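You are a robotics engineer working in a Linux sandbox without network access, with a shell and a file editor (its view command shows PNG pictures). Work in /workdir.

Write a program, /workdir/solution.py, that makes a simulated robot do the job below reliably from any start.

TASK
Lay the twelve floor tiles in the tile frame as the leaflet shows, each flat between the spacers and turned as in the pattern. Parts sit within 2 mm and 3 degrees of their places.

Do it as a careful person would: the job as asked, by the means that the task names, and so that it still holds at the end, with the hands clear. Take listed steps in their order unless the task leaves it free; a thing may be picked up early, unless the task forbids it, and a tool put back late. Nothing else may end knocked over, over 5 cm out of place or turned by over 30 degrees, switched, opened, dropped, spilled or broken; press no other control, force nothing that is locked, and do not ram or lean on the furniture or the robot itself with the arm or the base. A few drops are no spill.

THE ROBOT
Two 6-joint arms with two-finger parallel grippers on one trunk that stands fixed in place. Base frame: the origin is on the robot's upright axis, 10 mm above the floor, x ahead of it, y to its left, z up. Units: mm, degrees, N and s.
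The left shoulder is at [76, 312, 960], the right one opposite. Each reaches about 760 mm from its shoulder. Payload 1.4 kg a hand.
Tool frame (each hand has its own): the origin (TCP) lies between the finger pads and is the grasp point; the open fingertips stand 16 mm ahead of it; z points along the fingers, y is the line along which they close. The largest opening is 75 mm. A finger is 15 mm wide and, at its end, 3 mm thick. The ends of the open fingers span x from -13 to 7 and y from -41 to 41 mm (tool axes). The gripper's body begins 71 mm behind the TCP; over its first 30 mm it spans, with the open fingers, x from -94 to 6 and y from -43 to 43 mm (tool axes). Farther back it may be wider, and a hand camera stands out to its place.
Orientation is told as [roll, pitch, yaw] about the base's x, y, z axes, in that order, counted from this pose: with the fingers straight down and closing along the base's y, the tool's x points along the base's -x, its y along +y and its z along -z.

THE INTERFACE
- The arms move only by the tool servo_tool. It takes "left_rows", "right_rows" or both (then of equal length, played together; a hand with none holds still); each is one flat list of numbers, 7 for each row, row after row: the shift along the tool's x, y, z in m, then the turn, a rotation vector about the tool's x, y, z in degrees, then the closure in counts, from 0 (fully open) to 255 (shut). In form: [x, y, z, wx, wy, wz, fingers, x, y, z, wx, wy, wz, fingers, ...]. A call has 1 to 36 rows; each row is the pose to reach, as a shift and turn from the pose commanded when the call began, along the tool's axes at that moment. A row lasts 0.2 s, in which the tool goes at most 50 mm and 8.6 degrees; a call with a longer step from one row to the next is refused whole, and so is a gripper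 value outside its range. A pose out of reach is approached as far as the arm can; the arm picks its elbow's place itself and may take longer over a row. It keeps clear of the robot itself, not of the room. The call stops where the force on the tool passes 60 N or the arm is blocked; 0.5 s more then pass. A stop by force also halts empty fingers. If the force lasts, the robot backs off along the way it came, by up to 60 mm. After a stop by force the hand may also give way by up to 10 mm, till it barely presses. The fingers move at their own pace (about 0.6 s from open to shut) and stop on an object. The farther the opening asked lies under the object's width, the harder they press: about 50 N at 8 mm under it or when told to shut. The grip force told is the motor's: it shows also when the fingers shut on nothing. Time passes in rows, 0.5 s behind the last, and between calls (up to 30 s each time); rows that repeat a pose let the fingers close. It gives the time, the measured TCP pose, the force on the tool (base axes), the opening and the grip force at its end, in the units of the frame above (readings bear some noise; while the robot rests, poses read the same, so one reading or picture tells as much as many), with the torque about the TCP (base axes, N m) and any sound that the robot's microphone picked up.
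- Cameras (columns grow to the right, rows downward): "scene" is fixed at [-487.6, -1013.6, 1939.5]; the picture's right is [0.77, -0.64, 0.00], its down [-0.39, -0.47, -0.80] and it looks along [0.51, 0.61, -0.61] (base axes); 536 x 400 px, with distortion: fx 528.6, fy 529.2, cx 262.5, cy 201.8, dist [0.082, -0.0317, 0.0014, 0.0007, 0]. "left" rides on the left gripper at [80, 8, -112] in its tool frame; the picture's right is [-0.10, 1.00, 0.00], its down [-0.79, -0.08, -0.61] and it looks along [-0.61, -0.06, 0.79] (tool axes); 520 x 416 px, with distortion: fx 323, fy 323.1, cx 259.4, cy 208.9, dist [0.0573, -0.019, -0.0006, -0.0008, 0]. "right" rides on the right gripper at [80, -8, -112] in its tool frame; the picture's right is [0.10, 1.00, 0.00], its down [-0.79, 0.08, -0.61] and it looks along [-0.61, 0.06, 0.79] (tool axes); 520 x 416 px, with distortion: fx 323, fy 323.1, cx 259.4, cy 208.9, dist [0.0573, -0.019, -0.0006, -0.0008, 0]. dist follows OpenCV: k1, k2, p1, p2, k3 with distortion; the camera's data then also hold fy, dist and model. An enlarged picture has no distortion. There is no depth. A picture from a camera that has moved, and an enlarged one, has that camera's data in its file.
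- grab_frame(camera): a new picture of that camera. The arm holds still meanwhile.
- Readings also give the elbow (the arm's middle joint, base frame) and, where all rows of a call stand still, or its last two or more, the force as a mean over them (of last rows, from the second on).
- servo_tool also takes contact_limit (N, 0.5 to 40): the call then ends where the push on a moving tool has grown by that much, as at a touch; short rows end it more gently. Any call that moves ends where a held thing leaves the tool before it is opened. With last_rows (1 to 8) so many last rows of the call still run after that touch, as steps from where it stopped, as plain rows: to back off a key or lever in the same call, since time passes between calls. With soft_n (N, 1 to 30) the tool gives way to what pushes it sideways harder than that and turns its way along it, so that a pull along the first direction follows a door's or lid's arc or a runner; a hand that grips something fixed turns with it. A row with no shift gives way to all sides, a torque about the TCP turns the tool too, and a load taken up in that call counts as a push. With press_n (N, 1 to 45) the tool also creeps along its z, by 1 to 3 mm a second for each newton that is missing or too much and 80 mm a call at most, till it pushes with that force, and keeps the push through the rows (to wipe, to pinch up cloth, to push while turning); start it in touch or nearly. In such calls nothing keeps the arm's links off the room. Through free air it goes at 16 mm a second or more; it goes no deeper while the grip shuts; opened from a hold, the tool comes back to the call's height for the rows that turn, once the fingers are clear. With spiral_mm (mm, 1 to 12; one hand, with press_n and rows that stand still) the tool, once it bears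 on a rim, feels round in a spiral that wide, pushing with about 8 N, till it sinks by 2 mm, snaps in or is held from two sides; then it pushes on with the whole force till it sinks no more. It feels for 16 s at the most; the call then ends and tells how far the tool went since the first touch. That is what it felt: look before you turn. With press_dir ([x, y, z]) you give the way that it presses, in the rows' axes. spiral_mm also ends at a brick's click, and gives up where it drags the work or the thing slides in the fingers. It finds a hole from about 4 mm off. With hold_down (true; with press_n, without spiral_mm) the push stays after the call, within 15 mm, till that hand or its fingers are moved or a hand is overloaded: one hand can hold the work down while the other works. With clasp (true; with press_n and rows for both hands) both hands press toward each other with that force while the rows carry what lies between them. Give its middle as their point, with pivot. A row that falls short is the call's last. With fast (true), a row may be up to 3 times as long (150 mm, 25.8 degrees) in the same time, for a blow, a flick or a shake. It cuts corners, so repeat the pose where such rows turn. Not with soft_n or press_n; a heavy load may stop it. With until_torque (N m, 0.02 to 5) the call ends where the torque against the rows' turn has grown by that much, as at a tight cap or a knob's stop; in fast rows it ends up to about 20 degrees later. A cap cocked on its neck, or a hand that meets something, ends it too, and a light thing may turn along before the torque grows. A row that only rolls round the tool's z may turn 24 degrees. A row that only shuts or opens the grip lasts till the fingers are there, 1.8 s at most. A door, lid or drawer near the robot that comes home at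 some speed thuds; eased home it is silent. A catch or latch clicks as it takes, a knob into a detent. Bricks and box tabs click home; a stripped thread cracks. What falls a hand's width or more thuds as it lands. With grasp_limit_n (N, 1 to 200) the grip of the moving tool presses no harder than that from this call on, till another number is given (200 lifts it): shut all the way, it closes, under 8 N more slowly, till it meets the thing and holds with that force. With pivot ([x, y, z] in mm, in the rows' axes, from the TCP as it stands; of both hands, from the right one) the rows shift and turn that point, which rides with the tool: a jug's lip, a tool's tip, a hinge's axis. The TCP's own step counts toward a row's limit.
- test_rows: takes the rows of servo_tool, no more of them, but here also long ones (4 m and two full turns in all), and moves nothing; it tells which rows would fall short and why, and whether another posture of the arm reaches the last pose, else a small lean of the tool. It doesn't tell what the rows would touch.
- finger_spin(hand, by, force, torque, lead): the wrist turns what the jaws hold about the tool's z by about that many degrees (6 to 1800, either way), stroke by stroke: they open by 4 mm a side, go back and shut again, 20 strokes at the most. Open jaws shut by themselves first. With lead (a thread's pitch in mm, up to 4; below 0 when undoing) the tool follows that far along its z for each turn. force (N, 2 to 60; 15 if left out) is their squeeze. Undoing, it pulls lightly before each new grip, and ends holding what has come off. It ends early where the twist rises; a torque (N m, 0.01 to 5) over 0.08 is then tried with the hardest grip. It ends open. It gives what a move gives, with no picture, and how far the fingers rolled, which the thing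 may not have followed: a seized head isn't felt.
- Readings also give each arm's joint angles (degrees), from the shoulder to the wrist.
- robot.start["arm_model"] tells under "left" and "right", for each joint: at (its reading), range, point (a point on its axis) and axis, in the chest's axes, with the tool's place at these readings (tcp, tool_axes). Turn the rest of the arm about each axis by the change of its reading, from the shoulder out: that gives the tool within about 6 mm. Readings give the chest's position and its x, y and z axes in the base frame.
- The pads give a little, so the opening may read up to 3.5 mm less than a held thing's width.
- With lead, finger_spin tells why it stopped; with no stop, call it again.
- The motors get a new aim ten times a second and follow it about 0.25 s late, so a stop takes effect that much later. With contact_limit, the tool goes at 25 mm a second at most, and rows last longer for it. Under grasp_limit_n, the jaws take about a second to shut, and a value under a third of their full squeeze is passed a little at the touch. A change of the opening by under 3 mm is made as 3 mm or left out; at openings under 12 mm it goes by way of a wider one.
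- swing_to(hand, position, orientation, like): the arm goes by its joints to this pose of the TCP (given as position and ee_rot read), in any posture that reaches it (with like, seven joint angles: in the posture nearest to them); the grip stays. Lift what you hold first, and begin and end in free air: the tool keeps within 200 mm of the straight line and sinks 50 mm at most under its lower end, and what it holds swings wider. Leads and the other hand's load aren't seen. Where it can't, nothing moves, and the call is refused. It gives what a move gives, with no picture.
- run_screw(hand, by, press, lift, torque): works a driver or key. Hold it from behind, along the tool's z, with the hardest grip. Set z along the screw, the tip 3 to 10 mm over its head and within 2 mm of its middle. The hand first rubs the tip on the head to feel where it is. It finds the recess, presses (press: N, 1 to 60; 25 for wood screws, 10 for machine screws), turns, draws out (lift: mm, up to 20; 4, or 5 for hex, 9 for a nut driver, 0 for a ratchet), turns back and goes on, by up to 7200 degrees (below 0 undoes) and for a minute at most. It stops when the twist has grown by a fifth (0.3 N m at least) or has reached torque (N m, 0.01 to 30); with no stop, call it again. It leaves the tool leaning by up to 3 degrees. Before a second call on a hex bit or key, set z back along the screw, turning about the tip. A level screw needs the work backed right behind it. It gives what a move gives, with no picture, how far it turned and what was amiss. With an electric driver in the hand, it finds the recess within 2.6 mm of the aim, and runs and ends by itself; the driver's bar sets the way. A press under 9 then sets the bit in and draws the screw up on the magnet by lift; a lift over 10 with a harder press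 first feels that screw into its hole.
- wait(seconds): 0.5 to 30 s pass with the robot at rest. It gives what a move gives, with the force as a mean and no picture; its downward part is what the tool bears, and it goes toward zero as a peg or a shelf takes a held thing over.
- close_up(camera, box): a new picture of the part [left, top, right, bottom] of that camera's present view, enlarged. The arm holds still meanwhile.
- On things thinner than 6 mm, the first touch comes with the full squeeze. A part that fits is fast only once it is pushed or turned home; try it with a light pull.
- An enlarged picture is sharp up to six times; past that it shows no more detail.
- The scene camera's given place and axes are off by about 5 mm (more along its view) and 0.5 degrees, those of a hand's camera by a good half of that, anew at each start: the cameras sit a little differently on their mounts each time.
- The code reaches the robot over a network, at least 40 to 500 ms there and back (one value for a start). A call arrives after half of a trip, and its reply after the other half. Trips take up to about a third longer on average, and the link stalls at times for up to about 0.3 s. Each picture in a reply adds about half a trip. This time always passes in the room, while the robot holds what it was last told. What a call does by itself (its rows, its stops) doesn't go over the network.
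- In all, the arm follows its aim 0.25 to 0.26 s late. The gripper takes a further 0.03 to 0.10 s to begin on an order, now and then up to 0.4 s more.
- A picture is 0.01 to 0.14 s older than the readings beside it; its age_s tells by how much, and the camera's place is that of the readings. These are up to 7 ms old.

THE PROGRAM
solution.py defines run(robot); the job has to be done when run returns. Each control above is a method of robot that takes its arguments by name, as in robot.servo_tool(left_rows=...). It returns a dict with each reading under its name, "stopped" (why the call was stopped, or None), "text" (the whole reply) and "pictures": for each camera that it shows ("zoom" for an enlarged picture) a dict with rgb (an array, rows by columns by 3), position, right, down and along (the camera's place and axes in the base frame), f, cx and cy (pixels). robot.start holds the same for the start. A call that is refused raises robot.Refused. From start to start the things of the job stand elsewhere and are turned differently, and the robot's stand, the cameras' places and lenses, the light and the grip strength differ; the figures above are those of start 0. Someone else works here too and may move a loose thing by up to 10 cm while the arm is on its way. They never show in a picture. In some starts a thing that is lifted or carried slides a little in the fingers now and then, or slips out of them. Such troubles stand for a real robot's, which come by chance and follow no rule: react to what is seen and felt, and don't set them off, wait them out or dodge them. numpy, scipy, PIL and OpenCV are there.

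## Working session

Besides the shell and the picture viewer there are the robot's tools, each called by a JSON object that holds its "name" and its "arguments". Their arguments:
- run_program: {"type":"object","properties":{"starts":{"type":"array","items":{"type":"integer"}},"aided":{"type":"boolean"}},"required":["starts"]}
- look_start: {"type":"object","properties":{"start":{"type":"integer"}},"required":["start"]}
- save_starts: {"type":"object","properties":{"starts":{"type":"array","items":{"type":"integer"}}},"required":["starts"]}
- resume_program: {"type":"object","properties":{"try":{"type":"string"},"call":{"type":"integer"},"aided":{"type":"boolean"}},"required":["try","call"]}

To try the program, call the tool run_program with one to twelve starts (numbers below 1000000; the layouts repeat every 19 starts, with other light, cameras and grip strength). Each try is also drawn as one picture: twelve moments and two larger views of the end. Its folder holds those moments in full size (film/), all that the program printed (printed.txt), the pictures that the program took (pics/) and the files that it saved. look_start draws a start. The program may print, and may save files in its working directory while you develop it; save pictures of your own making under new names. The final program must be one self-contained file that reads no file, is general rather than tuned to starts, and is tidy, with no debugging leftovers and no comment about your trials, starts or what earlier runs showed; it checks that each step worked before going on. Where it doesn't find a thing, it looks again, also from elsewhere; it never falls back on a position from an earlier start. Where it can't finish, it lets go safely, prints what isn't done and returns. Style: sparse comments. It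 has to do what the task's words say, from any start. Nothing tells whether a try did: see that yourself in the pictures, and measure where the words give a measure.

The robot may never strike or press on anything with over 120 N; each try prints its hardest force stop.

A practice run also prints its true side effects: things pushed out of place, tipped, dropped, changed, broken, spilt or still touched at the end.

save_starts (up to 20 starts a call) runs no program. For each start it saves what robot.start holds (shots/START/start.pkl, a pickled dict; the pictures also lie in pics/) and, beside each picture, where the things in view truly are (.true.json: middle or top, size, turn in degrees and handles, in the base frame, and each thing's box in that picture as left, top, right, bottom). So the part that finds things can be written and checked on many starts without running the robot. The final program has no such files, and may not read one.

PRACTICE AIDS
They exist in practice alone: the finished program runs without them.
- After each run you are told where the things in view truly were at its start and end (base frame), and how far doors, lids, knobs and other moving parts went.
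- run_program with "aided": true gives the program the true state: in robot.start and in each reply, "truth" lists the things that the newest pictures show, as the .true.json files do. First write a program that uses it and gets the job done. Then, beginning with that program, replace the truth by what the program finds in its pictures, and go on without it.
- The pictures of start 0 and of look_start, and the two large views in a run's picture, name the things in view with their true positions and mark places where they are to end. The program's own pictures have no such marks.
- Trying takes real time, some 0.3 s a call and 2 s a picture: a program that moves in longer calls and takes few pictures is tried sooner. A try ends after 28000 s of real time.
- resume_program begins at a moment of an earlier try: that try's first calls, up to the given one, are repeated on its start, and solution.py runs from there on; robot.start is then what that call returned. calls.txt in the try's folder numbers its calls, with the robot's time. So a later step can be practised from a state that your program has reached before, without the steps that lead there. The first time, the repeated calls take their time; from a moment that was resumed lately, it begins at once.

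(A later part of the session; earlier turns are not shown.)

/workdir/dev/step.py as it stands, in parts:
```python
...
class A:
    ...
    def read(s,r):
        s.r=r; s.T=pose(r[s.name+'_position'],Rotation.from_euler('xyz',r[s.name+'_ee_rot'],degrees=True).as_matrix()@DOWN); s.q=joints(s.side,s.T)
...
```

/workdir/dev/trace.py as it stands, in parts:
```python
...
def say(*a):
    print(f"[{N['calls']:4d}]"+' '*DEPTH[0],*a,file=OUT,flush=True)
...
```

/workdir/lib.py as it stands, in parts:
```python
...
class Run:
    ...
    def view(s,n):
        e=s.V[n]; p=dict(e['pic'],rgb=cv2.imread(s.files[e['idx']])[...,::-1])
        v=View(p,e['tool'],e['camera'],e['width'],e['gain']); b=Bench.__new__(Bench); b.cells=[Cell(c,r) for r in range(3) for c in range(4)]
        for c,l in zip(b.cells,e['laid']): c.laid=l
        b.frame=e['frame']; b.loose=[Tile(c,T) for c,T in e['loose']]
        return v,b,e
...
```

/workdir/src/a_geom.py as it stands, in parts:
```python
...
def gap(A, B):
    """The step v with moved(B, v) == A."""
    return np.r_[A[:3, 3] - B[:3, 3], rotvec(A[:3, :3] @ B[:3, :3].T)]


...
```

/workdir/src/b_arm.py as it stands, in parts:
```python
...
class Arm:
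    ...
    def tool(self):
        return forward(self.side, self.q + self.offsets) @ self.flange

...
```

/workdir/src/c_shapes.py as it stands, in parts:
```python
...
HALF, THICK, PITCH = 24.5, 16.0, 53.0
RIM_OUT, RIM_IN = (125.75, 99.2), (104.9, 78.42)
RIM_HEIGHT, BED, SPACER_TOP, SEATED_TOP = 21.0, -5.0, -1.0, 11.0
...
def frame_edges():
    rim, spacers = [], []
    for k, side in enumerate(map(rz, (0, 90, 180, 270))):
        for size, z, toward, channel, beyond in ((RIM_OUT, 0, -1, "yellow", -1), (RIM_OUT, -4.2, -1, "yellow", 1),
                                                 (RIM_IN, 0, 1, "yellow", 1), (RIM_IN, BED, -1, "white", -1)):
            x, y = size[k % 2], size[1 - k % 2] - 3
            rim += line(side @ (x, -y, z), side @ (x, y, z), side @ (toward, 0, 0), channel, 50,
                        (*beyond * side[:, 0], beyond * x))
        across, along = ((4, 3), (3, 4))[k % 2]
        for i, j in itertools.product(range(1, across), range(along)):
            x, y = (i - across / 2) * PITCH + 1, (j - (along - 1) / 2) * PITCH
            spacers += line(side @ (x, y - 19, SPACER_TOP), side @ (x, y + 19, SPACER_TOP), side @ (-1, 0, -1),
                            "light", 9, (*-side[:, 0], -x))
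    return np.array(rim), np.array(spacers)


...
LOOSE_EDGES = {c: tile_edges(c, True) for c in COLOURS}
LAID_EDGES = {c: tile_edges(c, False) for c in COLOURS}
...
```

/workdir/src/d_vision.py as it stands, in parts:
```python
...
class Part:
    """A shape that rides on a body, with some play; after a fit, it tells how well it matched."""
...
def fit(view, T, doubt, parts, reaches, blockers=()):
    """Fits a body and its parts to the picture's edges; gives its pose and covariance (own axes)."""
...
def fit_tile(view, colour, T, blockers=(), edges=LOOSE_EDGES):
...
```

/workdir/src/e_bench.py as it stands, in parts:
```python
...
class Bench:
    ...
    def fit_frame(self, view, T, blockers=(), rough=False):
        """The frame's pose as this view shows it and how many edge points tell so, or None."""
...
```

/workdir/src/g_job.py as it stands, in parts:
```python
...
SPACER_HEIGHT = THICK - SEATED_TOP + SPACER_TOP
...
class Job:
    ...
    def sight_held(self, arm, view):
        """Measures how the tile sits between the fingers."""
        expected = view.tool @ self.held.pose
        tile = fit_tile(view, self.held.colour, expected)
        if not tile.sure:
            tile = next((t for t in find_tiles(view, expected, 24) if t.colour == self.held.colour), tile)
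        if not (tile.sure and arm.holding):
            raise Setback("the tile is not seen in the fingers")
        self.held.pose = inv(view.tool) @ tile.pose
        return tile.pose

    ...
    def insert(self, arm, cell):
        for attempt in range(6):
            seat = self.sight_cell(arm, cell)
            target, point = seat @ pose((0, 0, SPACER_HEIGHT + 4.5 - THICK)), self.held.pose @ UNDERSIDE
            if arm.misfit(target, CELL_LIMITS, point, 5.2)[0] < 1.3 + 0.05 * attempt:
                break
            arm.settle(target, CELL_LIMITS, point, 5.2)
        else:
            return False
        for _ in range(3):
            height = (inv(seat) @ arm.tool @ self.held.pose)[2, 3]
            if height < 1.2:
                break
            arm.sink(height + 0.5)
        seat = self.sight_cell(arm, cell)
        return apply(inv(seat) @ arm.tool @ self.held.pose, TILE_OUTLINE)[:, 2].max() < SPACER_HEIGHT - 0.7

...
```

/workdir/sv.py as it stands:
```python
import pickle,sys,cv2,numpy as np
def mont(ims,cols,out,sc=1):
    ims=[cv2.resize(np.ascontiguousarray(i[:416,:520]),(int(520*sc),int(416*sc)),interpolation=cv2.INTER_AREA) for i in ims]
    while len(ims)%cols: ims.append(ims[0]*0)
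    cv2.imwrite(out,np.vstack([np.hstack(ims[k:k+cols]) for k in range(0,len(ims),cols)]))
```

```bash
cd /workdir && cat dev/trace.py build.py lib.py ov.py cb.py; cat runs/011_start9/trace.txt | tail -60; ls runs/011_start9
```

```text
import pickle, time, traceback, functools
np.set_printoptions(precision=2,suppress=True,linewidth=220,floatmode='fixed')
OUT=open('trace.txt','w'); VIEWS=[]; N={'calls':0}; JOB=[]; DEPTH=[0]
def say(*a):
    print(f"[{N['calls']:4d}]"+' '*DEPTH[0],*a,file=OUT,flush=True)
class Counted:
    def __init__(s,r): s.r=r; s.start=r.start; s.Refused=r.Refused
    def __getattr__(s,n):
        def f(**k):
            N['calls']+=1; d=getattr(s.r,n)(**k); N['last']=d
            if d.get('stopped') or 'as far as' in d['text'] or 'sound' in d['text']: say('REPLY',n,d.get('stopped'),[l for l in d['text'].split('\n') if not l.startswith(('left_','right_','chest','time_s'))])
            return d
        return f
def show(x):
    if isinstance(x,np.ndarray) and x.shape==(4,4): return f"<{x[:3,3]} y{yaw_of(x):.1f} t{tilt_of(x):.1f}>"
    if isinstance(x,Arm): return x.name[0].upper()
    if isinstance(x,Tile): return f"{x.colour}{show(x.pose)} {x.share:.2f}/{x.matched:.0f}"
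    if isinstance(x,Cell): return f"cell{x.column}{x.row}"
    if isinstance(x,View): return f"v{x.n}"
    if isinstance(x,(list,tuple)): return '('+', '.join(map(show,x))+')'
    if isinstance(x,float): return f'{x:.2f}'
    if isinstance(x,(Job,Bench)): return ''
    return str(x)
def wrapf(owner,name,before=True,after=None):
    f=owner[name] if isinstance(owner,dict) else getattr(owner,name)
    def g(*a,**k):
        if before: say(name,*map(show,a))
        DEPTH[0]+=1; c=N['calls']
        try: r=f(*a,**k)
        except Setback as e: say('!!',name,e); raise
        finally: DEPTH[0]-=1
        if after: say(' ->',name,after(r,a,k,N['calls']-c))
        return r
    if isinstance(owner,dict): owner[name]=g
    else: setattr(owner,name,g)
_look=Arm.look; _snap=Arm.snap
def snap(s,box):
    p=_snap(s,box); N['pic']=p; N['snaps']=N.get('snaps',0)+1; return p
def look(s):
    v=_look(s); v.n=N['calls']; j=JOB[0]; p=dict(N['pic']); p.pop('rgb')
    VIEWS.append(dict(n=v.n,idx=N['snaps']-1,arm=s.name,pic=p,tool=v.tool,camera=s.camera,width=s.width,gain=np.median(s.gains,axis=0),q=s.q,frame=j.bench.frame,
      laid=[c.laid for c in j.bench.cells],held=j.held and (j.held.colour,j.held.pose),loose=[(t.colour,t.pose) for t in j.bench.loose])); return v
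Arm.look=look; Arm.snap=snap
G=globals()
def rel(T): return gap(T,np.eye(4))
for n in ('set_down','lay','let_go','find_frame','survey','find_spot','recover','nudge','search','check_all','fill'):
    if hasattr(Job,n): wrapf(Job,n)
wrapf(Job,'pick',True,lambda r,a,k,c:f"{r} w={a[2][0].width} f={a[2][0].reply[a[2][0].name+'_gripper_force']} calls={c}")
wrapf(Job,'insert',False,lambda r,a,k,c:f"{r} calls={c}")
wrapf(Job,'inspect',False,lambda r,a,k,c:None if r is None else rel(r))
wrapf(Job,'sight_cell',False,lambda r,a,k,c:f"off {rel(inv(r)@a[1].tool@a[0].held.pose)} tips {apply(inv(a[0].held.pose),FINGERTIPS)[:,2].min():.1f}")
wrapf(Job,'catch_frame',False,lambda r,a,k,c:show(r))
wrapf(Bench,'sight_tiles',False,lambda r,a,k,c:f"{len(r)} found, {len(a[0].loose)} loose")
wrapf(Arm,'settle',False,lambda r,a,k,c:f"calls={c} {a[0].misfit(a[1],a[2],a[3] if len(a)>3 else np.eye(4),a[4] if len(a)>4 else 0)[0]:.2f}")
_sink=Arm.sink
def sink(s,d):
    b=s.tool; _sink(s,d); say('sink',round(d,1),gap(s.tool,b))
Arm.sink=sink
wrapf(G,'fit_camera',False,lambda r,a,k,c:f"{r[0][:3,3]-a[1][:3,3]} {r[1]:.2f}")
wrapf(G,'plan',False,lambda r,a,k,c:show(r))
_learn=Bench.learn; OBS=[]
def learn(s,arm,seen,afresh=False):
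    OBS.append((N['calls'],arm.name,arm.q,inv(arm.tool)@seen,afresh))
    if s.frame is not None:
        e=gap(s.frame@inv(seen)@arm.tool,arm.tool)
        if afresh or norm(e[:3])>2.5 or norm(e[3:])>1: say('learn',arm.name,afresh,e)
    _learn(s,arm,seen,afresh)
Bench.learn=learn
_init=Job.__init__
def init(s,robot): JOB.append(s); _init(s,robot)
Job.__init__=init
_run=run
def run(robot):
    t=time.time()
    try: _run(Counted(robot))
    except Exception: say(traceback.format_exc()); print(traceback.format_exc()[-600:])
    finally:
        say('state',JOB[0].bench.state,'spot',JOB[0].spot,'real',round(time.time()-t),'cpu',round(time.process_time()))
        pickle.dump(dict(views=VIEWS,obs=OBS),open('log.pkl','wb'))
import sys,glob
# usage: build.py [parts-letters] [dev files...]
letters=sys.argv[1] if len(sys.argv)>1 else 'abcdefgh'
parts=[f for f in sorted(glob.glob('src/[a-h]_*.py')) if f[4] in letters]+sys.argv[2:]
text='\n\n\n'.join(open(f).read().strip('\n') for f in parts)+'\n'
open('solution.py','w').write(text)
print(parts,len(text.splitlines()),'lines')
import glob,pickle,sys,json,time
for f in sorted(glob.glob('/workdir/src/[a-h]_*.py')): exec(compile(open(f).read(),f,'exec'))
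from sv import mont
np.set_printoptions(precision=2,suppress=True,linewidth=200,floatmode='fixed')
def truth(s):
    out={}
    for f in sorted(glob.glob(f'/workdir/shots/{s}/pics/*.true.json')):
        for t in json.load(open(f))['things']: out[(t['name'],*t['centre'][:2])]=t
    return list(out.values())
def dots(im,view,pts,c=(0,255,0),r=0):
    for p in view.project(pts)[0]:
        if abs(p).max()<2000: cv2.circle(im,(int(round(p[0])),int(round(p[1]))),r,c,-1)
def bgr(view): return np.clip(view.rgb[...,::-1],0,255).astype(np.uint8).copy()
class Run:
    def __init__(s,d):
        s.d=d if d.startswith('runs') else 'runs/'+d; L=pickle.load(open(s.d+'/log.pkl','rb')); s.V={v['n']:v for v in L['views']}; s.obs=L['obs']
        s.files=sorted(glob.glob(s.d+'/pics/*_zoom.png'),key=lambda f:int(f.split('/')[-1].split('_')[0]))
        for i,v in enumerate(L['views']): v.setdefault('idx',i+6)
    def view(s,n):
        e=s.V[n]; p=dict(e['pic'],rgb=cv2.imread(s.files[e['idx']])[...,::-1])
        v=View(p,e['tool'],e['camera'],e['width'],e['gain']); b=Bench.__new__(Bench); b.cells=[Cell(c,r) for r in range(3) for c in range(4)]
        for c,l in zip(b.cells,e['laid']): c.laid=l
        b.frame=e['frame']; b.loose=[Tile(c,T) for c,T in e['loose']]
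        return v,b,e
def overlay(v,items,sc=2,box=None):
    im=cv2.resize(bgr(v),None,fx=sc,fy=sc,interpolation=cv2.INTER_CUBIC)
    for edges,T,bl in items:
        P,px,n,due=v.find_edges(edges,T,2,bl); eye=apply(inv(T),v.pose[:3,3]); E=edges[edges[:,10:13]@eye>edges[:,13]]
        if len(E):
            E=E[v.shows(apply(T,E[:,:3]),bl)]
            for p in v.project(apply(T,E[:,:3]))[0]: cv2.circle(im,tuple(int(round(x)) for x in (p+.5)*sc-.5),1,(255,0,255),-1)
        at=v.project(apply(T,P))[0]; m=((px-at)*n).sum(1)
        for p in at[abs(m)<.9]: cv2.circle(im,tuple(int(round(x)) for x in (p+.5)*sc-.5),1,(0,255,0),-1)
    return im if box is None else im[box[1]*sc:box[3]*sc,box[0]*sc:box[2]*sc]
def grid(ims,cols,out='v/tmp.png'):
    ims=list(ims)
    while len(ims)%cols: ims.append(ims[0]*0)
    cv2.imwrite(out,np.vstack([np.hstack(ims[k:k+cols]) for k in range(0,len(ims),cols)]))
FRAME_EDGES=np.vstack([RIM_EDGES,SPACER_EDGES])
from lib import *
R=Run(sys.argv[1]); ims=[]
for n in map(int,sys.argv[2:]):
    v,b,e=R.view(n); items=[]; bl=[]
    if e['held']:
        t=fit_tile(v,e['held'][0],v.tool@e['held'][1]); items.append((LOOSE_EDGES[t.colour],t.pose,[])); bl=[t.pose]
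        print(n,'held',gap(inv(v.tool@e['held'][1])@t.pose,np.eye(4)),round(t.share,2),t.matched)
    T,m=b.fit_frame(v,b.frame,bl); print(n,'frame',None if T is None else gap(b.frame@inv(T)@v.tool,v.tool),m)
    if T is None: T=b.frame
    laid=[T@c.laid for c in b.laid()]
    items.append((FRAME_EDGES,T,bl+laid))
    for c in b.laid(): items.append((LAID_EDGES[c.colour],T@c.laid,bl))
    ims.append(overlay(v,items,2,(40,0,480,330)))
grid(ims,min(2,len(ims)))
# calibrate frame edge groups: mean residual in mm along horizontal normal and vertical, per group
from lib import *
from scipy.optimize import least_squares
obs=[]
for d in sys.argv[1:]:
    R=Run(d); last=None
    for n,e in R.V.items():
        if e['frame'] is None or apart(e['tool'],e['frame'])>200: continue
        if last is not None and norm(gap(last,e['tool']))<12: continue
        last=e['tool']; v,b,e=R.view(n); bl=[v.tool@e['held'][1]] if e['held'] else []
        if len(b.laid())>4: continue
        T,m=b.fit_frame(v,b.frame,bl)
        if T is None: continue
        bl+=[T@c.laid for c in b.laid()]
        P,px,nn,_=v.find_edges(FRAME_EDGES,T,3,bl); obs.append((v,T,P,px,nn))
names=['oa','ob','ia','ib','zob','bed','spw','spz','ibo']
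def dP(P):
    D=np.zeros((len(names),len(P),3)); x,y,z=abs(P[:,0]),abs(P[:,1]),P[:,2]; sx,sy=np.sign(P[:,0]),np.sign(P[:,1]); c=np.isclose
    sp=c(z,SPACER_TOP)
    D[0,:,0]=c(x,RIM_OUT[0])*sx; D[1,:,1]=c(y,RIM_OUT[1])*sy; D[2,:,0]=c(x,RIM_IN[0])*sx*(z==0); D[3,:,1]=c(y,RIM_IN[1])*sy*(z==0)
    D[4,:,2]=(c(x,RIM_OUT[0])|c(y,RIM_OUT[1]))&(z<0); D[5,:,2]=c(z,BED); D[7,:,2]=sp
    wx,wy=wrap(P[:,0],53),wrap(P[:,1]-26.5,53); D[6,:,0]=sp*(abs(wx)<2)*np.sign(wx); D[6,:,1]=sp*(abs(wy)<2)*np.sign(wy)
    D[8,:,0]=c(x,RIM_IN[0])*sx*(z<0); D[8,:,1]=c(y,RIM_IN[1])*sy*(z<0)
    return D
K=len(names); Ds=[dP(o[2]) for o in obs]; g=np.zeros(K); Ts=[o[1] for o in obs]
for it in range(6):
    A=np.eye(K)*1e-2; bb=np.zeros(K); keep=[]; res=[]
    for (v,_,P,px,n),T,D in zip(obs,Ts,Ds):
        f=lambda g,x:((v.project(apply(T@moved(np.eye(4),x),P+np.tensordot(g,D,1)))[0]-px)*n).sum(1)
        r=f(g,np.zeros(6)); Jg=np.array([f(g+d,np.zeros(6))-r for d in np.eye(K)*.01]).T*100; Jx=np.array([f(g,d)-r for d in np.eye(6)*.01]).T*100
        w=1/(1+(r/.4)**2); Hx=inv(Jx.T*w@Jx+np.eye(6)*1e-3); B=Jx.T*w@Jg; bx=Jx.T*w@r
        A+=Jg.T*w@Jg-B.T@Hx@B; bb+=Jg.T*w@r-B.T@Hx@bx; keep.append((Hx,B,bx)); res.append(r)
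    dg=-np.linalg.solve(A,bb); g+=dg; Ts=[T@moved(np.eye(4),-Hx@(bx+B@dg)) for T,(Hx,B,bx) in zip(Ts,keep)]
print(len(obs),dict(zip(names,g.round(2).tolist())),np.median(abs(np.concatenate(res))))
r=np.concatenate(res); D=np.concatenate(Ds,1)
print({n:float(np.median(abs(r[abs(D[k]).sum(1)>0])).round(2)) for k,n in enumerate(names)})
[  82]   -> pick True w=48.1 f=49.8 calls=14
[  82]  lay  L cell30
[  85]    -> sight_cell off [ 0.97  1.33 31.07 -0.15 -0.75  0.17] tips -4.5
[  92]    -> settle calls=6 0.74
[  94]     -> sight_cell off [ 1.09  1.09  8.60 -0.25 -0.35  0.01] tips -4.7
[  96]     -> settle calls=2 0.75
[  97]     -> sight_cell off [-1.13  0.61  7.97 -0.37  0.22 -0.17] tips -4.8
[  99]     -> settle calls=2 0.71
[ 100]     -> sight_cell off [-1.80  1.12  7.98 -0.30  0.38  0.39] tips -4.7
[ 104]     -> sight_cell off [ 0.14  0.86  2.66  1.15  3.73 -1.34] tips -5.1
[ 104]    -> insert False calls=11
[ 107]    -> sight_cell off [ 1.70 -0.56 19.58 -0.22 -0.41 -0.32] tips -4.6
[ 109]    -> settle calls=1 0.55
[ 111]     -> sight_cell off [-0.37 -0.34  9.18 -0.31  0.01  0.20] tips -4.7
[ 113]     -> settle calls=2 0.49
[ 114]     -> sight_cell off [-1.62  0.36  8.01 -0.04  0.26  0.12] tips -4.7
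[ 118]     -> sight_cell off [-0.17  0.20  2.26  1.23  4.30 -1.52] tips -5.0
[ 118]    -> insert False calls=8
[ 121]    -> sight_cell off [ 2.90 -0.43 18.07 -0.14 -0.45 -0.11] tips -4.6
[ 122]    -> settle calls=0 0.51
[ 124]     -> sight_cell off [-0.16  0.42 10.29 -0.06 -0.08 -0.01] tips -4.7
[ 134]     -> settle calls=10 0.81
[ 135]     -> sight_cell off [-1.56  0.08  7.77 -0.14  0.26 -0.12] tips -4.7
[ 139]     -> sight_cell off [ 0.15 -0.19  2.76  1.26  3.56 -1.50] tips -5.0
[ 139]    -> insert False calls=16
[ 142]    -> sight_cell off [ 1.95 -0.51 19.10 -0.15 -0.19 -0.06] tips -4.6
[ 143]    -> settle calls=0 0.38
[ 145]     -> sight_cell off [-0.26  0.50 13.66  0.00  0.12 -0.06] tips -4.7
[ 150]     -> settle calls=5 0.47
[ 151]     -> sight_cell off [-2.10 -0.43  8.74 -0.34  0.36  0.08] tips -4.7
[ 152]     -> settle calls=1 0.41
[ 153]     -> sight_cell off [-1.95  0.25  8.69 -0.16  0.33  0.06] tips -4.7
[ 157]     -> sight_cell off [-0.35  0.07  2.04  1.40  4.43 -1.79] tips -5.2
[ 157]    -> insert False calls=13
[ 159]   !! lay the tile does not go into its cell
[ 159]  !! fill the tile does not go into its cell
[ 159] Traceback (most recent call last):
  File "solution.py", line 1162, in run
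    try: _run(Counted(robot))
         ~~~~^^^^^^^^^^^^^^^^
  File "solution.py", line 1089, in run
    Job(robot).work()
    ~~~~~~~~~~~~~~~^^
  File "solution.py", line 1078, in work
    self.fill(cell)
    ~~~~~~~~~^^^^^^
  File "solution.py", line 1120, in g
    try: r=f(*a,**k)
           ~^^^^^^^^
  File "solution.py", line 1064, in fill
    self.lay(arm, cell)
    ~~~~~~~~^^^^^^^^^^^
  File "solution.py", line 1120, in g
    try: r=f(*a,**k)
           ~^^^^^^^^
  File "solution.py", line 1025, in lay
    raise Setback("the tile does not go into its cell")
<run_path>.Setback: the tile does not go into its cell

[ 159] state [  1.17   0.12   0.19   1.08  -1.03   1.15  -2.24  -0.48  -0.94  -0.18   0.41  -0.00   0.17  -0.48   0.46  -1.44   1.22   2.69   1.06  -0.29  -0.71  -0.04  -0.13  -0.00 486.73  56.65 765.04  87.08] spot [310.00   0.00 759.74] real 277 cpu 8
calls.txt
film
film.png
log.pkl
pics
printed.txt
solution.py
trace.txt
```

```bash
cd /workdir && python3 ov.py 011_start9 100 104 && ls runs/011_start9/film && cat runs/011_start9/printed.txt | head -30; sed -n 95,108p runs/011_start9/calls.txt | cut -c1-200
```

```text
100 held [-0.62 -0.22 -0.82 -0.48  1.04  0.42] 0.98 100.87464411284765
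100 frame [-0.41 -0.98  0.29  0.08  0.23 -0.03] 77.77119792552558
104 held [-1.44 -0.06 -1.41 -0.41  1.64  0.04] 0.95 96.5337577770407
104 frame [0.24 0.49 0.59 0.07 0.05 0.13] 83.10697748744931
00_0s.png
01_20s.png
02_38s.png
03_67s.png
04_88s.png
05_108s.png
06_133s.png
07_163s.png
08_195s.png
09_244s.png
10_289s.png
11_335s.png
ot))
         ~~~~^^^^^^^^^^^^^^^^
  File "solution.py", line 1089, in run
    Job(robot).work()
    ~~~~~~~~~~~~~~~^^
  File "solution.py", line 1078, in work
    self.fill(cell)
    ~~~~~~~~~^^^^^^
  File "solution.py", line 1120, in g
    try: r=f(*a,**k)
           ~^^^^^^^^
  File "solution.py", line 1064, in fill
    self.lay(arm, cell)
    ~~~~~~~~^^^^^^^^^^^
  File "solution.py", line 1120, in g
    try: r=f(*a,**k)
           ~^^^^^^^^
  File "solution.py", line 1025, in lay
    raise Setback("the tile does not go into its cell")
<run_path>.Setback: the tile does not go into its cell

95 223.2 s servo_tool
96 225.6 s servo_tool
97 225.7 s close_up
98 228.1 s servo_tool
99 230.5 s servo_tool
100 230.6 s close_up
101 232.9 s servo_tool
102 235.1 s servo_tool
103 237.3 s servo_tool
104 237.3 s close_up
105 239.6 s servo_tool
106 242.0 s servo_tool
107 242.1 s close_up
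108 244.1 s servo_tool
```

View /workdir/v/tmp.png

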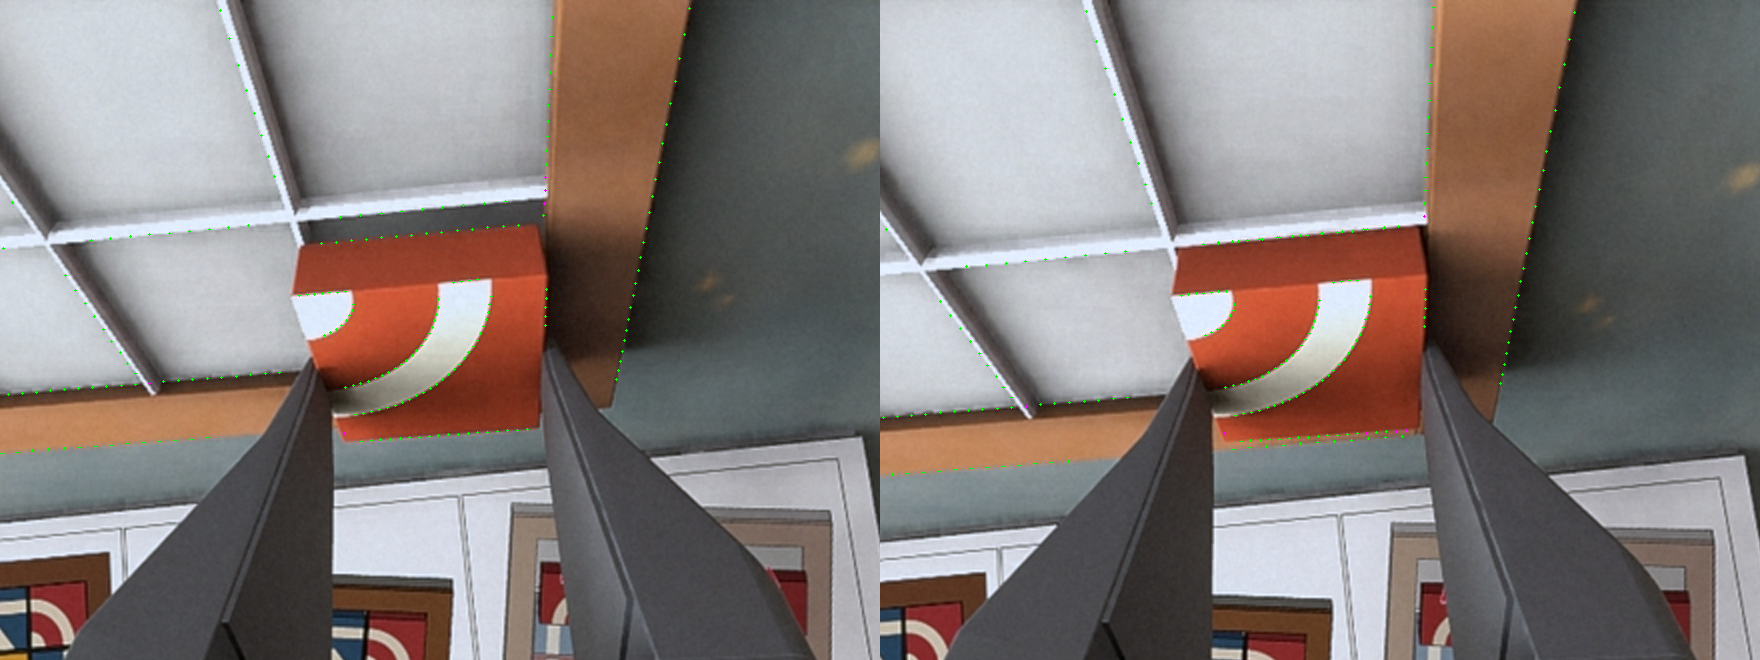

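```bash
cd /workdir && python3 - <<'E'
import re
s=open('src/c_shapes.py').read()
s=s.replace("RIM_OUT, RIM_IN = (125.75, 99.2), (104.9, 78.42)","RIM_OUT, RIM_IN = (125.75, 99.15), (104.8, 78.3)").replace("(RIM_OUT, -4.2,","(RIM_OUT, -4.1,")
s=s.replace("* PITCH + 1, (j","* PITCH + 1.1, (j")
open('src/c_shapes.py','w').write(s)
E
python3 cb.py 011_start9
cat > h1.py <<'E'
from lib import *
R=Run('011_start9')
E=LOOSE_EDGES['red']
marks=E[:54]; foot=E[E[:,2]<-1]; rest=E[54:]; ends=rest[(rest[:,9]==0)]; top=rest[(rest[:,9]!=0)&(rest[:,2]==0)]
sets={'all':E,'marks':marks,'m+ends':np.vstack([marks,ends]),'m+e+top':np.vstack([marks,ends,top]),'m+e+foot':np.vstack([marks,ends,foot])}
ref=None
for n,e in R.V.items():
    if not e['held']: continue
    v,b,e=R.view(n)
    if ref is None: ref=e['held'][1]; print(ref)
    T,m=b.fit_frame(v,b.frame,[v.tool@ref]); seat=T@b.cells[3].pose
    out=[]
    for k,ed in sets.items():
        p=Part(ed); F,_=fit(v,v.tool@ref,(6,6,10,5,5,10),[p],(1.5,0.9,0.7,0.7))
        out.append(gap(inv(v.tool@ref)@F,np.eye(4))[[0,2,4]])
    print(n,gap(inv(seat)@v.tool@ref,np.eye(4)),*out)
E
python3 h1.py
```

```text
9 {'oa': 0.01, 'ob': -0.02, 'ia': -0.03, 'ib': 0.02, 'zob': 0.01, 'bed': -0.13, 'spw': 0.03, 'spz': -0.05, 'ibo': 0.07} 0.09882067991537641
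{'oa': 0.07, 'ob': 0.08, 'ia': 0.09, 'ib': 0.09, 'zob': 0.1, 'bed': 0.11, 'spw': 0.13, 'spz': 0.13, 'ibo': 0.11}
[[ 0.96  0.00 -0.27  3.39]
 [ 0.00 -1.00 -0.00  0.44]
 [-0.27  0.00 -0.96 11.91]
 [ 0.00  0.00  0.00  1.00]]
85 [ 1.28  1.17 31.59 -0.19 -1.10 -0.01] [-0.93 -1.12  1.31] [-0.17 -0.33  0.42] [-0.57 -0.69  1.49] [-0.74 -0.97  1.21] [-0.61 -0.69  1.55]
94 [ 1.18  0.87  8.93 -0.06 -0.59 -0.38] [-0.66 -0.93  1.11] [-0.16 -0.33  0.46] [-0.56 -0.68  1.53] [-0.56 -0.86  1.08] [-0.36 -0.48  1.44]
97 [-1.03  0.39  8.28 -0.31  0.14 -0.47] [-0.76 -1.04  1.22] [-0.14 -0.31  0.31] [-0.51 -0.66  1.58] [-0.59 -0.91  1.15] [-0.43 -0.57  1.57]
100 [-1.68  0.91  8.33 -0.10  0.18 -0.02] [-0.71 -0.97  1.14] [-0.19 -0.35  0.42] [-0.58 -0.71  1.52] [-0.55 -0.86  1.07] [-0.43 -0.57  1.47]
104 [ 0.57  0.30  2.82 -0.29 -0.49 -0.01] [-1.56 -1.59  1.82] [-0.18 -0.34  0.41] [-0.56 -0.69  1.49] [-0.64 -0.81  1.38] [-1.57 -1.53  2.09]
107 [ 1.93 -0.73 20.01 -0.16 -0.68 -0.60] [-0.84 -1.07  1.20] [-0.19 -0.35  0.45] [-0.59 -0.71  1.53] [-0.60 -0.89  1.09] [-0.53 -0.63  1.53]
111 [-0.22 -0.53  9.56 -0.14 -0.17 -0.20] [-0.76 -1.02  1.14] [-0.21 -0.38  0.43] [-0.59 -0.72  1.53] [-0.59 -0.91  1.08] [-0.46 -0.60  1.48]
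114 [-1.49  0.15  8.36  0.03  0.11 -0.20] [-0.76 -1.03  1.17] [-0.17 -0.34  0.36] [-0.55 -0.69  1.55] [-0.59 -0.89  1.09] [-0.44 -0.56  1.53]
118 [ 0.32 -0.37  2.40 -0.12 -0.54 -0.18] [-1.98 -2.05  1.86] [-0.17 -0.33  0.39] [-0.56 -0.68  1.46] [-0.58 -0.80  1.18] [-1.78 -1.71  2.18]
121 [ 3.14 -0.61 18.52 -0.06 -0.69 -0.40] [-0.79 -1.02  1.13] [-0.17 -0.34  0.43] [-0.56 -0.68  1.48] [-0.57 -0.85  1.04] [-0.49 -0.59  1.47]
124 [-0.02  0.23 10.67  0.05 -0.24 -0.37] [-0.71 -0.96  1.08] [-0.18 -0.35  0.46] [-0.57 -0.68  1.50] [-0.50 -0.80  0.99] [-0.44 -0.56  1.45]
135 [-1.41 -0.12  8.15 -0.03  0.08 -0.48] [-0.73 -1.00  1.12] [-0.22 -0.39  0.39] [-0.60 -0.73  1.53] [-0.53 -0.84  1.03] [-0.46 -0.60  1.48]
139 [ 0.49 -0.65  2.96 -0.21 -0.51 -0.46] [-1.12 -1.21  1.64] [-0.18 -0.34  0.40] [-0.59 -0.71  1.50] [-0.68 -0.83  1.42] [-1.15 -1.20  1.81]
142 [ 2.22 -0.69 19.59 -0.08 -0.47 -0.35] [-0.86 -1.09  1.20] [-0.19 -0.37  0.45] [-0.60 -0.72  1.52] [-0.62 -0.91  1.09] [-0.55 -0.66  1.52]
145 [-0.09  0.27 14.04  0.15 -0.11 -0.39] [-0.76 -1.02  1.15] [-0.17 -0.35  0.44] [-0.57 -0.70  1.51] [-0.60 -0.89  1.08] [-0.46 -0.58  1.48]
151 [-1.98 -0.67  9.07 -0.24  0.21 -0.20] [-0.74 -0.99  1.13] [-0.20 -0.37  0.41] [-0.60 -0.72  1.52] [-0.52 -0.81  1.03] [-0.48 -0.60  1.48]
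153 [-1.80  0.03  9.07 -0.04  0.16 -0.26] [-0.75 -1.01  1.13] [-0.21 -0.39  0.43] [-0.60 -0.73  1.53] [-0.53 -0.84  1.04] [-0.47 -0.60  1.49]
157 [ 0.06 -0.53  2.07 -0.16 -0.48 -0.25] [-2.17 -2.25  1.96] [-0.19 -0.36  0.41] [-0.59 -0.71  1.51] [-0.56 -0.82  1.17] [-1.86 -1.80  2.26]
```

```bash
cd /workdir && python3 - <<'E'
s=open('src/g_job.py').read()
s=s.replace("""        tile = fit_tile(view, self.held.colour, expected)
""","""        tile = fit_tile(view, self.held.colour, expected, edges=LAID_EDGES)
""")
s=s.replace("< SPACER_HEIGHT - 0.7","< SPACER_HEIGHT - 0.3")
open('src/g_job.py','w').write(s)
s=open('dev/trace.py').read()
s=s.replace("say('sink',round(d,1),gap(s.tool,b))","say('sink',round(d,1),gap(s.tool,b),'F',np.array(s.reply[s.name+'_force']),'lead',s.lead[:,1])")
open('dev/trace.py','w').write(s)
E
python3 build.py abcdefg dev/trace.py
```

```text
['src/a_geom.py', 'src/b_arm.py', 'src/c_shapes.py', 'src/d_vision.py', 'src/e_bench.py', 'src/f_plan.py', 'src/g_job.py', 'dev/trace.py'] 1176 lines
```

{"name": "run_program", "arguments": {"starts": [9]}}

```text
start 9: the program ran to its end; ended at 1415 s after 690 calls; force stops 0; side effects: none; picture: runs/012_start9/film.png
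truly, at the start (base frame, mm): tile frame middle [486.0, 54.0, 754.0], turned -94.0 degrees; red corner tile middle [483.0, -166.0, 763.0], turned -8.0 degrees; blue border tile middle [458.0, 402.0, 763.0], turned -96.0 degrees; blue border tile middle [474.0, -248.0, 763.0], turned 176.0 degrees; red corner tile middle [466.0, 484.0, 763.0], turned -7.0 degrees; blue border tile middle [449.0, 320.0, 763.0], turned -95.0 degrees; yellow centre tile middle [465.0, -329.0, 763.0], turned -8.0 degrees; yellow centre tile middle [539.0, 394.0, 763.0], turned -6.0 degrees; blue border tile middle [402.0, -157.0, 763.0], turned 86.0 degrees; red corner tile middle [384.0, -320.0, 763.0], turned -97.0 degrees; blue border tile middle [558.0, 467.0, 763.0], turned -56.0 degrees; blue border tile middle [393.0, -239.0, 763.0], turned -8.0 degrees; red corner tile middle [530.0, 325.0, 763.0], turned -7.0 degrees; second tile board middle [433.0, -243.0, 749.0], turned -96.0 degrees; first tile board middle [498.0, 398.0, 749.0], turned -96.0 degrees
truly, at the end (base frame, mm): tile frame middle [486.0, 54.0, 754.0], turned -94.0 degrees; red corner tile middle [427.0, -22.0, 766.0], turned 86.0 degrees; blue border tile middle [492.0, 133.0, 766.0], turned -4.0 degrees; blue border tile middle [431.0, 31.0, 766.0], turned 86.0 degrees; red corner tile middle [439.0, 138.0, 766.0], turned -4.0 degrees; blue border tile middle [542.0, 77.0, 766.0], turned -94.0 degrees; yellow centre tile middle [484.0, 27.0, 766.0], turned 86.0 degrees; yellow centre tile middle [489.0, 81.0, 766.0], turned -94.0 degrees; blue border tile middle [481.0, -26.0, 766.0], turned 176.0 degrees; red corner tile middle [534.0, -30.0, 766.0], turned 176.0 degrees; blue border tile middle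 [537.0, 24.0, 766.0], turned -94.0 degrees; blue border tile middle [435.0, 85.0, 766.0], turned 86.0 degrees; red corner tile middle [546.0, 130.0, 766.0], turned -94.0 degrees; first tile board middle [498.0, 398.0, 749.0], turned -96.0 degrees; second tile board middle [433.0, -243.0, 749.0], turned -96.0 degrees
```

```bash
cd /workdir && cut -c1-200 runs/012_start9/trace.txt | sed -n 18,130p
```

```text
[  54]   -> sight_tiles 5 found, 5 loose
[  56]   -> sight_tiles 6 found, 6 loose
[  58]   -> sight_tiles 4 found, 6 loose
[  60]   -> sight_tiles 5 found, 6 loose
[  65]   -> sight_tiles 6 found, 12 loose
[  65] find_spot 
[  70] fill  cell30
[  70]   -> plan (red<[529.44 332.96 768.63] y-96.7 t0.2> 0.95/112, (L, 2, 16), None)
[  70]  pick  red<[529.44 332.96 768.63] y-96.7 t0.2> 0.95/112 (L, 2, 16)
[  73]    -> sight_tiles 5 found, 12 loose
[  75]    -> settle calls=0 0.70
[  79]    -> settle calls=3 0.98
[  86]    -> settle calls=6 0.80
[  89]   -> pick True w=48.1 f=49.8 calls=19
[  89]  lay  L cell30
[  92]    -> sight_cell off [ 1.62  0.17 31.52 -0.60 -0.54  1.21] tips -4.6
[  95]    -> settle calls=2 0.92
[  97]     -> sight_cell off [ 0.06 -1.06  8.23 -0.66  0.11  0.05] tips -4.8
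[ 105]     -> settle calls=8 1.01
[ 106]     -> sight_cell off [-1.43  0.88  8.49  0.03  0.27 -0.13] tips -4.8
[ 107]     -> settle calls=1 0.99
[ 108]     -> sight_cell off [-1.42  0.89  8.54  0.02  0.27 -0.05] tips -4.8
[ 112]     -> settle calls=4 0.50
[ 113]     -> sight_cell off [-2.28 -0.31  8.54 -0.31  0.50  0.11] tips -4.7
[ 122]     -> settle calls=9 0.63
[ 123]     -> sight_cell off [-1.31  1.27  8.51  0.16  0.28 -0.15] tips -4.7
[ 124]     -> settle calls=1 0.63
[ 125]     -> sight_cell off [-1.83 -0.41  8.35 -0.41  0.53  0.62] tips -4.8
[ 128]     -> settle calls=3 0.49
[ 128]    -> insert False calls=32
[ 129]   sink -8 [ 1.31 -0.48  4.76 -0.15 -0.59 -0.03] F [ 3.30 -0.50 -1.30] lead [-2.09  1.18]
[ 131]    -> sight_cell off [-0.24  0.18 17.89 -0.09  0.00 -0.32] tips -4.7
[ 132]    -> settle calls=0 0.72
[ 134]     -> sight_cell off [ 1.53  0.20  5.39  0.20  0.05 -0.57] tips -4.7
[ 139]     -> settle calls=5 0.99
[ 140]     -> sight_cell off [-1.35  0.23  6.98 -0.19  0.29  0.87] tips -4.8
[ 141]     -> settle calls=1 0.73
[ 142]     -> sight_cell off [-1.25  0.33  7.27 -0.25  0.40  0.14] tips -4.7
[ 143]    sink 7.8 [-1.62  0.57 -5.26  0.14  0.49  0.03] F [-3.30  2.10  0.30] lead [-2.60  1.18]
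[ 144]    sink 2.5 [ 0.29  0.60 -0.00 -0.00 -0.00 -0.00] F [ 0.40  0.20 -0.40] lead [-2.60  1.18]
[ 145]    sink 2.5 [-0.19 -0.50 -0.10  0.00  0.00  0.00] F [-2.00  0.80 -0.40] lead [-2.60  1.18]
[ 146]     -> sight_cell off [ 0.38  0.07  2.68 -0.16  0.26 -0.51] tips -4.8
[ 146]    -> insert True calls=13
[ 146]   let_go  L 52.00
[ 148]    sink -8 [ 3.24 -1.64 10.52 -0.39 -1.17  0.01] F [ 1.60 -1.10 -0.20] lead [-2.60  1.18]
[ 150]   -> inspect [-1.18 -0.52 -2.02  0.36  0.35 -0.14]
[ 150] fill  cell20
[ 150]   -> plan (blue<[444.16 328.22 769.51] y175.6 t0.4> 0.98/113, (L, 2, 16), None)
[ 150]  pick  blue<[444.16 328.22 769.51] y175.6 t0.4> 0.98/113 (L, 2, 16)
[ 152]    -> sight_tiles 3 found, 11 loose
[ 154]    -> settle calls=0 0.45
[ 155]    -> settle calls=0 0.89
[ 158]   -> pick True w=48.1 f=50.1 calls=8
[ 158]  lay  L cell20
[ 161]    -> sight_cell off [ 2.25  2.52 32.67 -0.51 -0.33 -0.02] tips -6.1
[ 165]    -> settle calls=3 0.35
[ 167]     -> sight_cell off [ 1.25  1.77  8.44  0.24 -0.24 -0.11] tips -5.7
[ 172]     -> settle calls=5 1.01
[ 173]     -> sight_cell off [-1.06  0.27  8.56 -0.26  0.74  0.18] tips -5.8
[ 182]     -> settle calls=9 0.97
[ 183]     -> sight_cell off [-2.67  0.34 10.01 -0.15  1.26 -0.13] tips -5.7
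[ 191]     -> settle calls=8 1.04
[ 192]     -> sight_cell off [-1.53  2.03 10.23  0.53  1.19 -0.14] tips -5.7
[ 202]     -> settle calls=10 1.31
[ 203]     -> sight_cell off [-0.35  0.20  5.29 -0.07  0.88  0.25] tips -5.7
[ 213]     -> settle calls=10 2.49
[ 214]     -> sight_cell off [-1.75  1.64  9.09  0.44  1.32 -0.30] tips -5.7
[ 223]     -> settle calls=9 1.08
[ 223]    -> insert False calls=57
[ 224]   sink -8 [ 1.42 -0.68  5.56 -0.23 -0.59  0.03] F [ 8.20 -3.80 -0.70] lead [-2.45  0.97]
[ 226]    -> sight_cell off [-1.08  1.80 23.26  0.31  0.25 -0.24] tips -6.0
[ 227]    -> settle calls=0 0.83
[ 229]     -> sight_cell off [-1.75  2.01 10.36  0.01  0.70  0.11] tips -5.7
[ 230]     -> settle calls=1 1.03
[ 231]     -> sight_cell off [-2.01  1.39 10.30 -0.20  0.75  0.06] tips -5.7
[ 232]    sink 10.8 [ -2.26   1.66 -10.74   0.34   0.88  -0.00] F [-3.20  1.00 -1.80] lead [-2.45  1.17]
[ 233]     -> sight_cell off [ 0.38  0.38 -0.61 -0.59 -0.05  0.20] tips -5.7
[ 233]    -> insert True calls=5
[ 233]   let_go  L 52.00
[ 235]    sink -8 [ 2.65 -1.55  8.34 -0.34 -0.88  0.00] F [ 1.60 -2.10  0.00] lead [-2.45  1.17]
[ 237]   -> inspect [ 0.29  0.78 -0.85  0.17 -0.35 -0.20]
[ 237] fill  cell10
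[ 237]   -> plan (blue<[552.27 473.41 771.00] y-145.8 t0.4> 0.93/122, (L, 2, 22), None)
[ 237]  pick  blue<[552.27 473.41 771.00] y-145.8 t0.4> 0.93/122 (L, 2, 22)
[ 240]    -> sight_tiles 2 found, 10 loose
[ 244]    -> settle calls=2 0.69
[ 246]    -> settle calls=1 0.70
[ 249]   -> pick True w=47.9 f=49.7 calls=12
[ 249]  lay  L cell10
[ 252]    -> sight_cell off [ 2.39  1.41 33.39 -0.45 -0.23  0.43] tips -7.1
[ 256]    -> settle calls=3 0.94
[ 258]     -> sight_cell off [ 0.81 -0.33  7.59 -0.14 -0.19  0.14] tips -6.7
[ 260]     -> settle calls=2 0.87
[ 261]     -> sight_cell off [-0.85  1.37  7.95  0.10  0.11 -0.24] tips -6.8
[ 271]     -> settle calls=10 1.08
[ 272]     -> sight_cell off [-1.17  0.58  7.01  0.53  1.35  0.03] tips -6.8
[ 273]    sink 7.5 [-0.81  0.39 -2.08  0.10  0.19  0.04] F [ 1.90 -1.10  1.50] lead [-2.52  1.40]
[ 274]    sink 5.4 [ 0.10  0.00 -0.00 -0.00 -0.00 -0.00] F [ 2.10 -1.50  0.40] lead [-2.52  1.40]
[ 275]    sink 5.4 [-0.10 -0.10 -0.10  0.00  0.00  0.00] F [-4.20  2.60  0.80] lead [-2.52  1.40]
[ 276]     -> sight_cell off [-0.60  0.33  5.53  0.37  1.35  0.07] tips -6.9
[ 276]    -> insert False calls=19
[ 277]   sink -8 [ 2.88 -2.16 10.62 -0.51 -0.97 -0.02] F [-0.10 -0.10 -0.30] lead [-2.52  1.40]
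[ 279]    -> sight_cell off [ 2.93 -1.24 17.59 -0.34 -0.67 -0.16] tips -7.2
[ 282]    -> settle calls=2 0.54
[ 284]     -> sight_cell off [-1.27  0.84  9.44 -0.18  0.26  0.37] tips -7.0
[ 292]     -> settle calls=8 1.20
[ 293]     -> sight_cell off [-0.41  1.59  6.71 -0.03 -0.08 -0.08] tips -6.9
[ 294]     -> settle calls=1 0.43
[ 295]     -> sight_cell off [-1.53  0.68  8.83 -0.32  0.26  0.08] tips -7.0
[ 296]    sink 9.3 [-1.66  1.77 -7.14  0.32  0.68  0.02] F [ 1.20 -1.60 -0.60] lead [-2.48  1.12]
[ 297]    sink 2.2 [-0.70 -0.31 -0.89  0.01  0.10 -0.10] F [-7.50  5.30 -1.00] lead [-2.48  1.12]
[ 298]     -> sight_cell off [ 0.69 -0.14  1.73 -0.64 -0.19  0.02] tips -6.9
[ 298]    -> insert True calls=15
```

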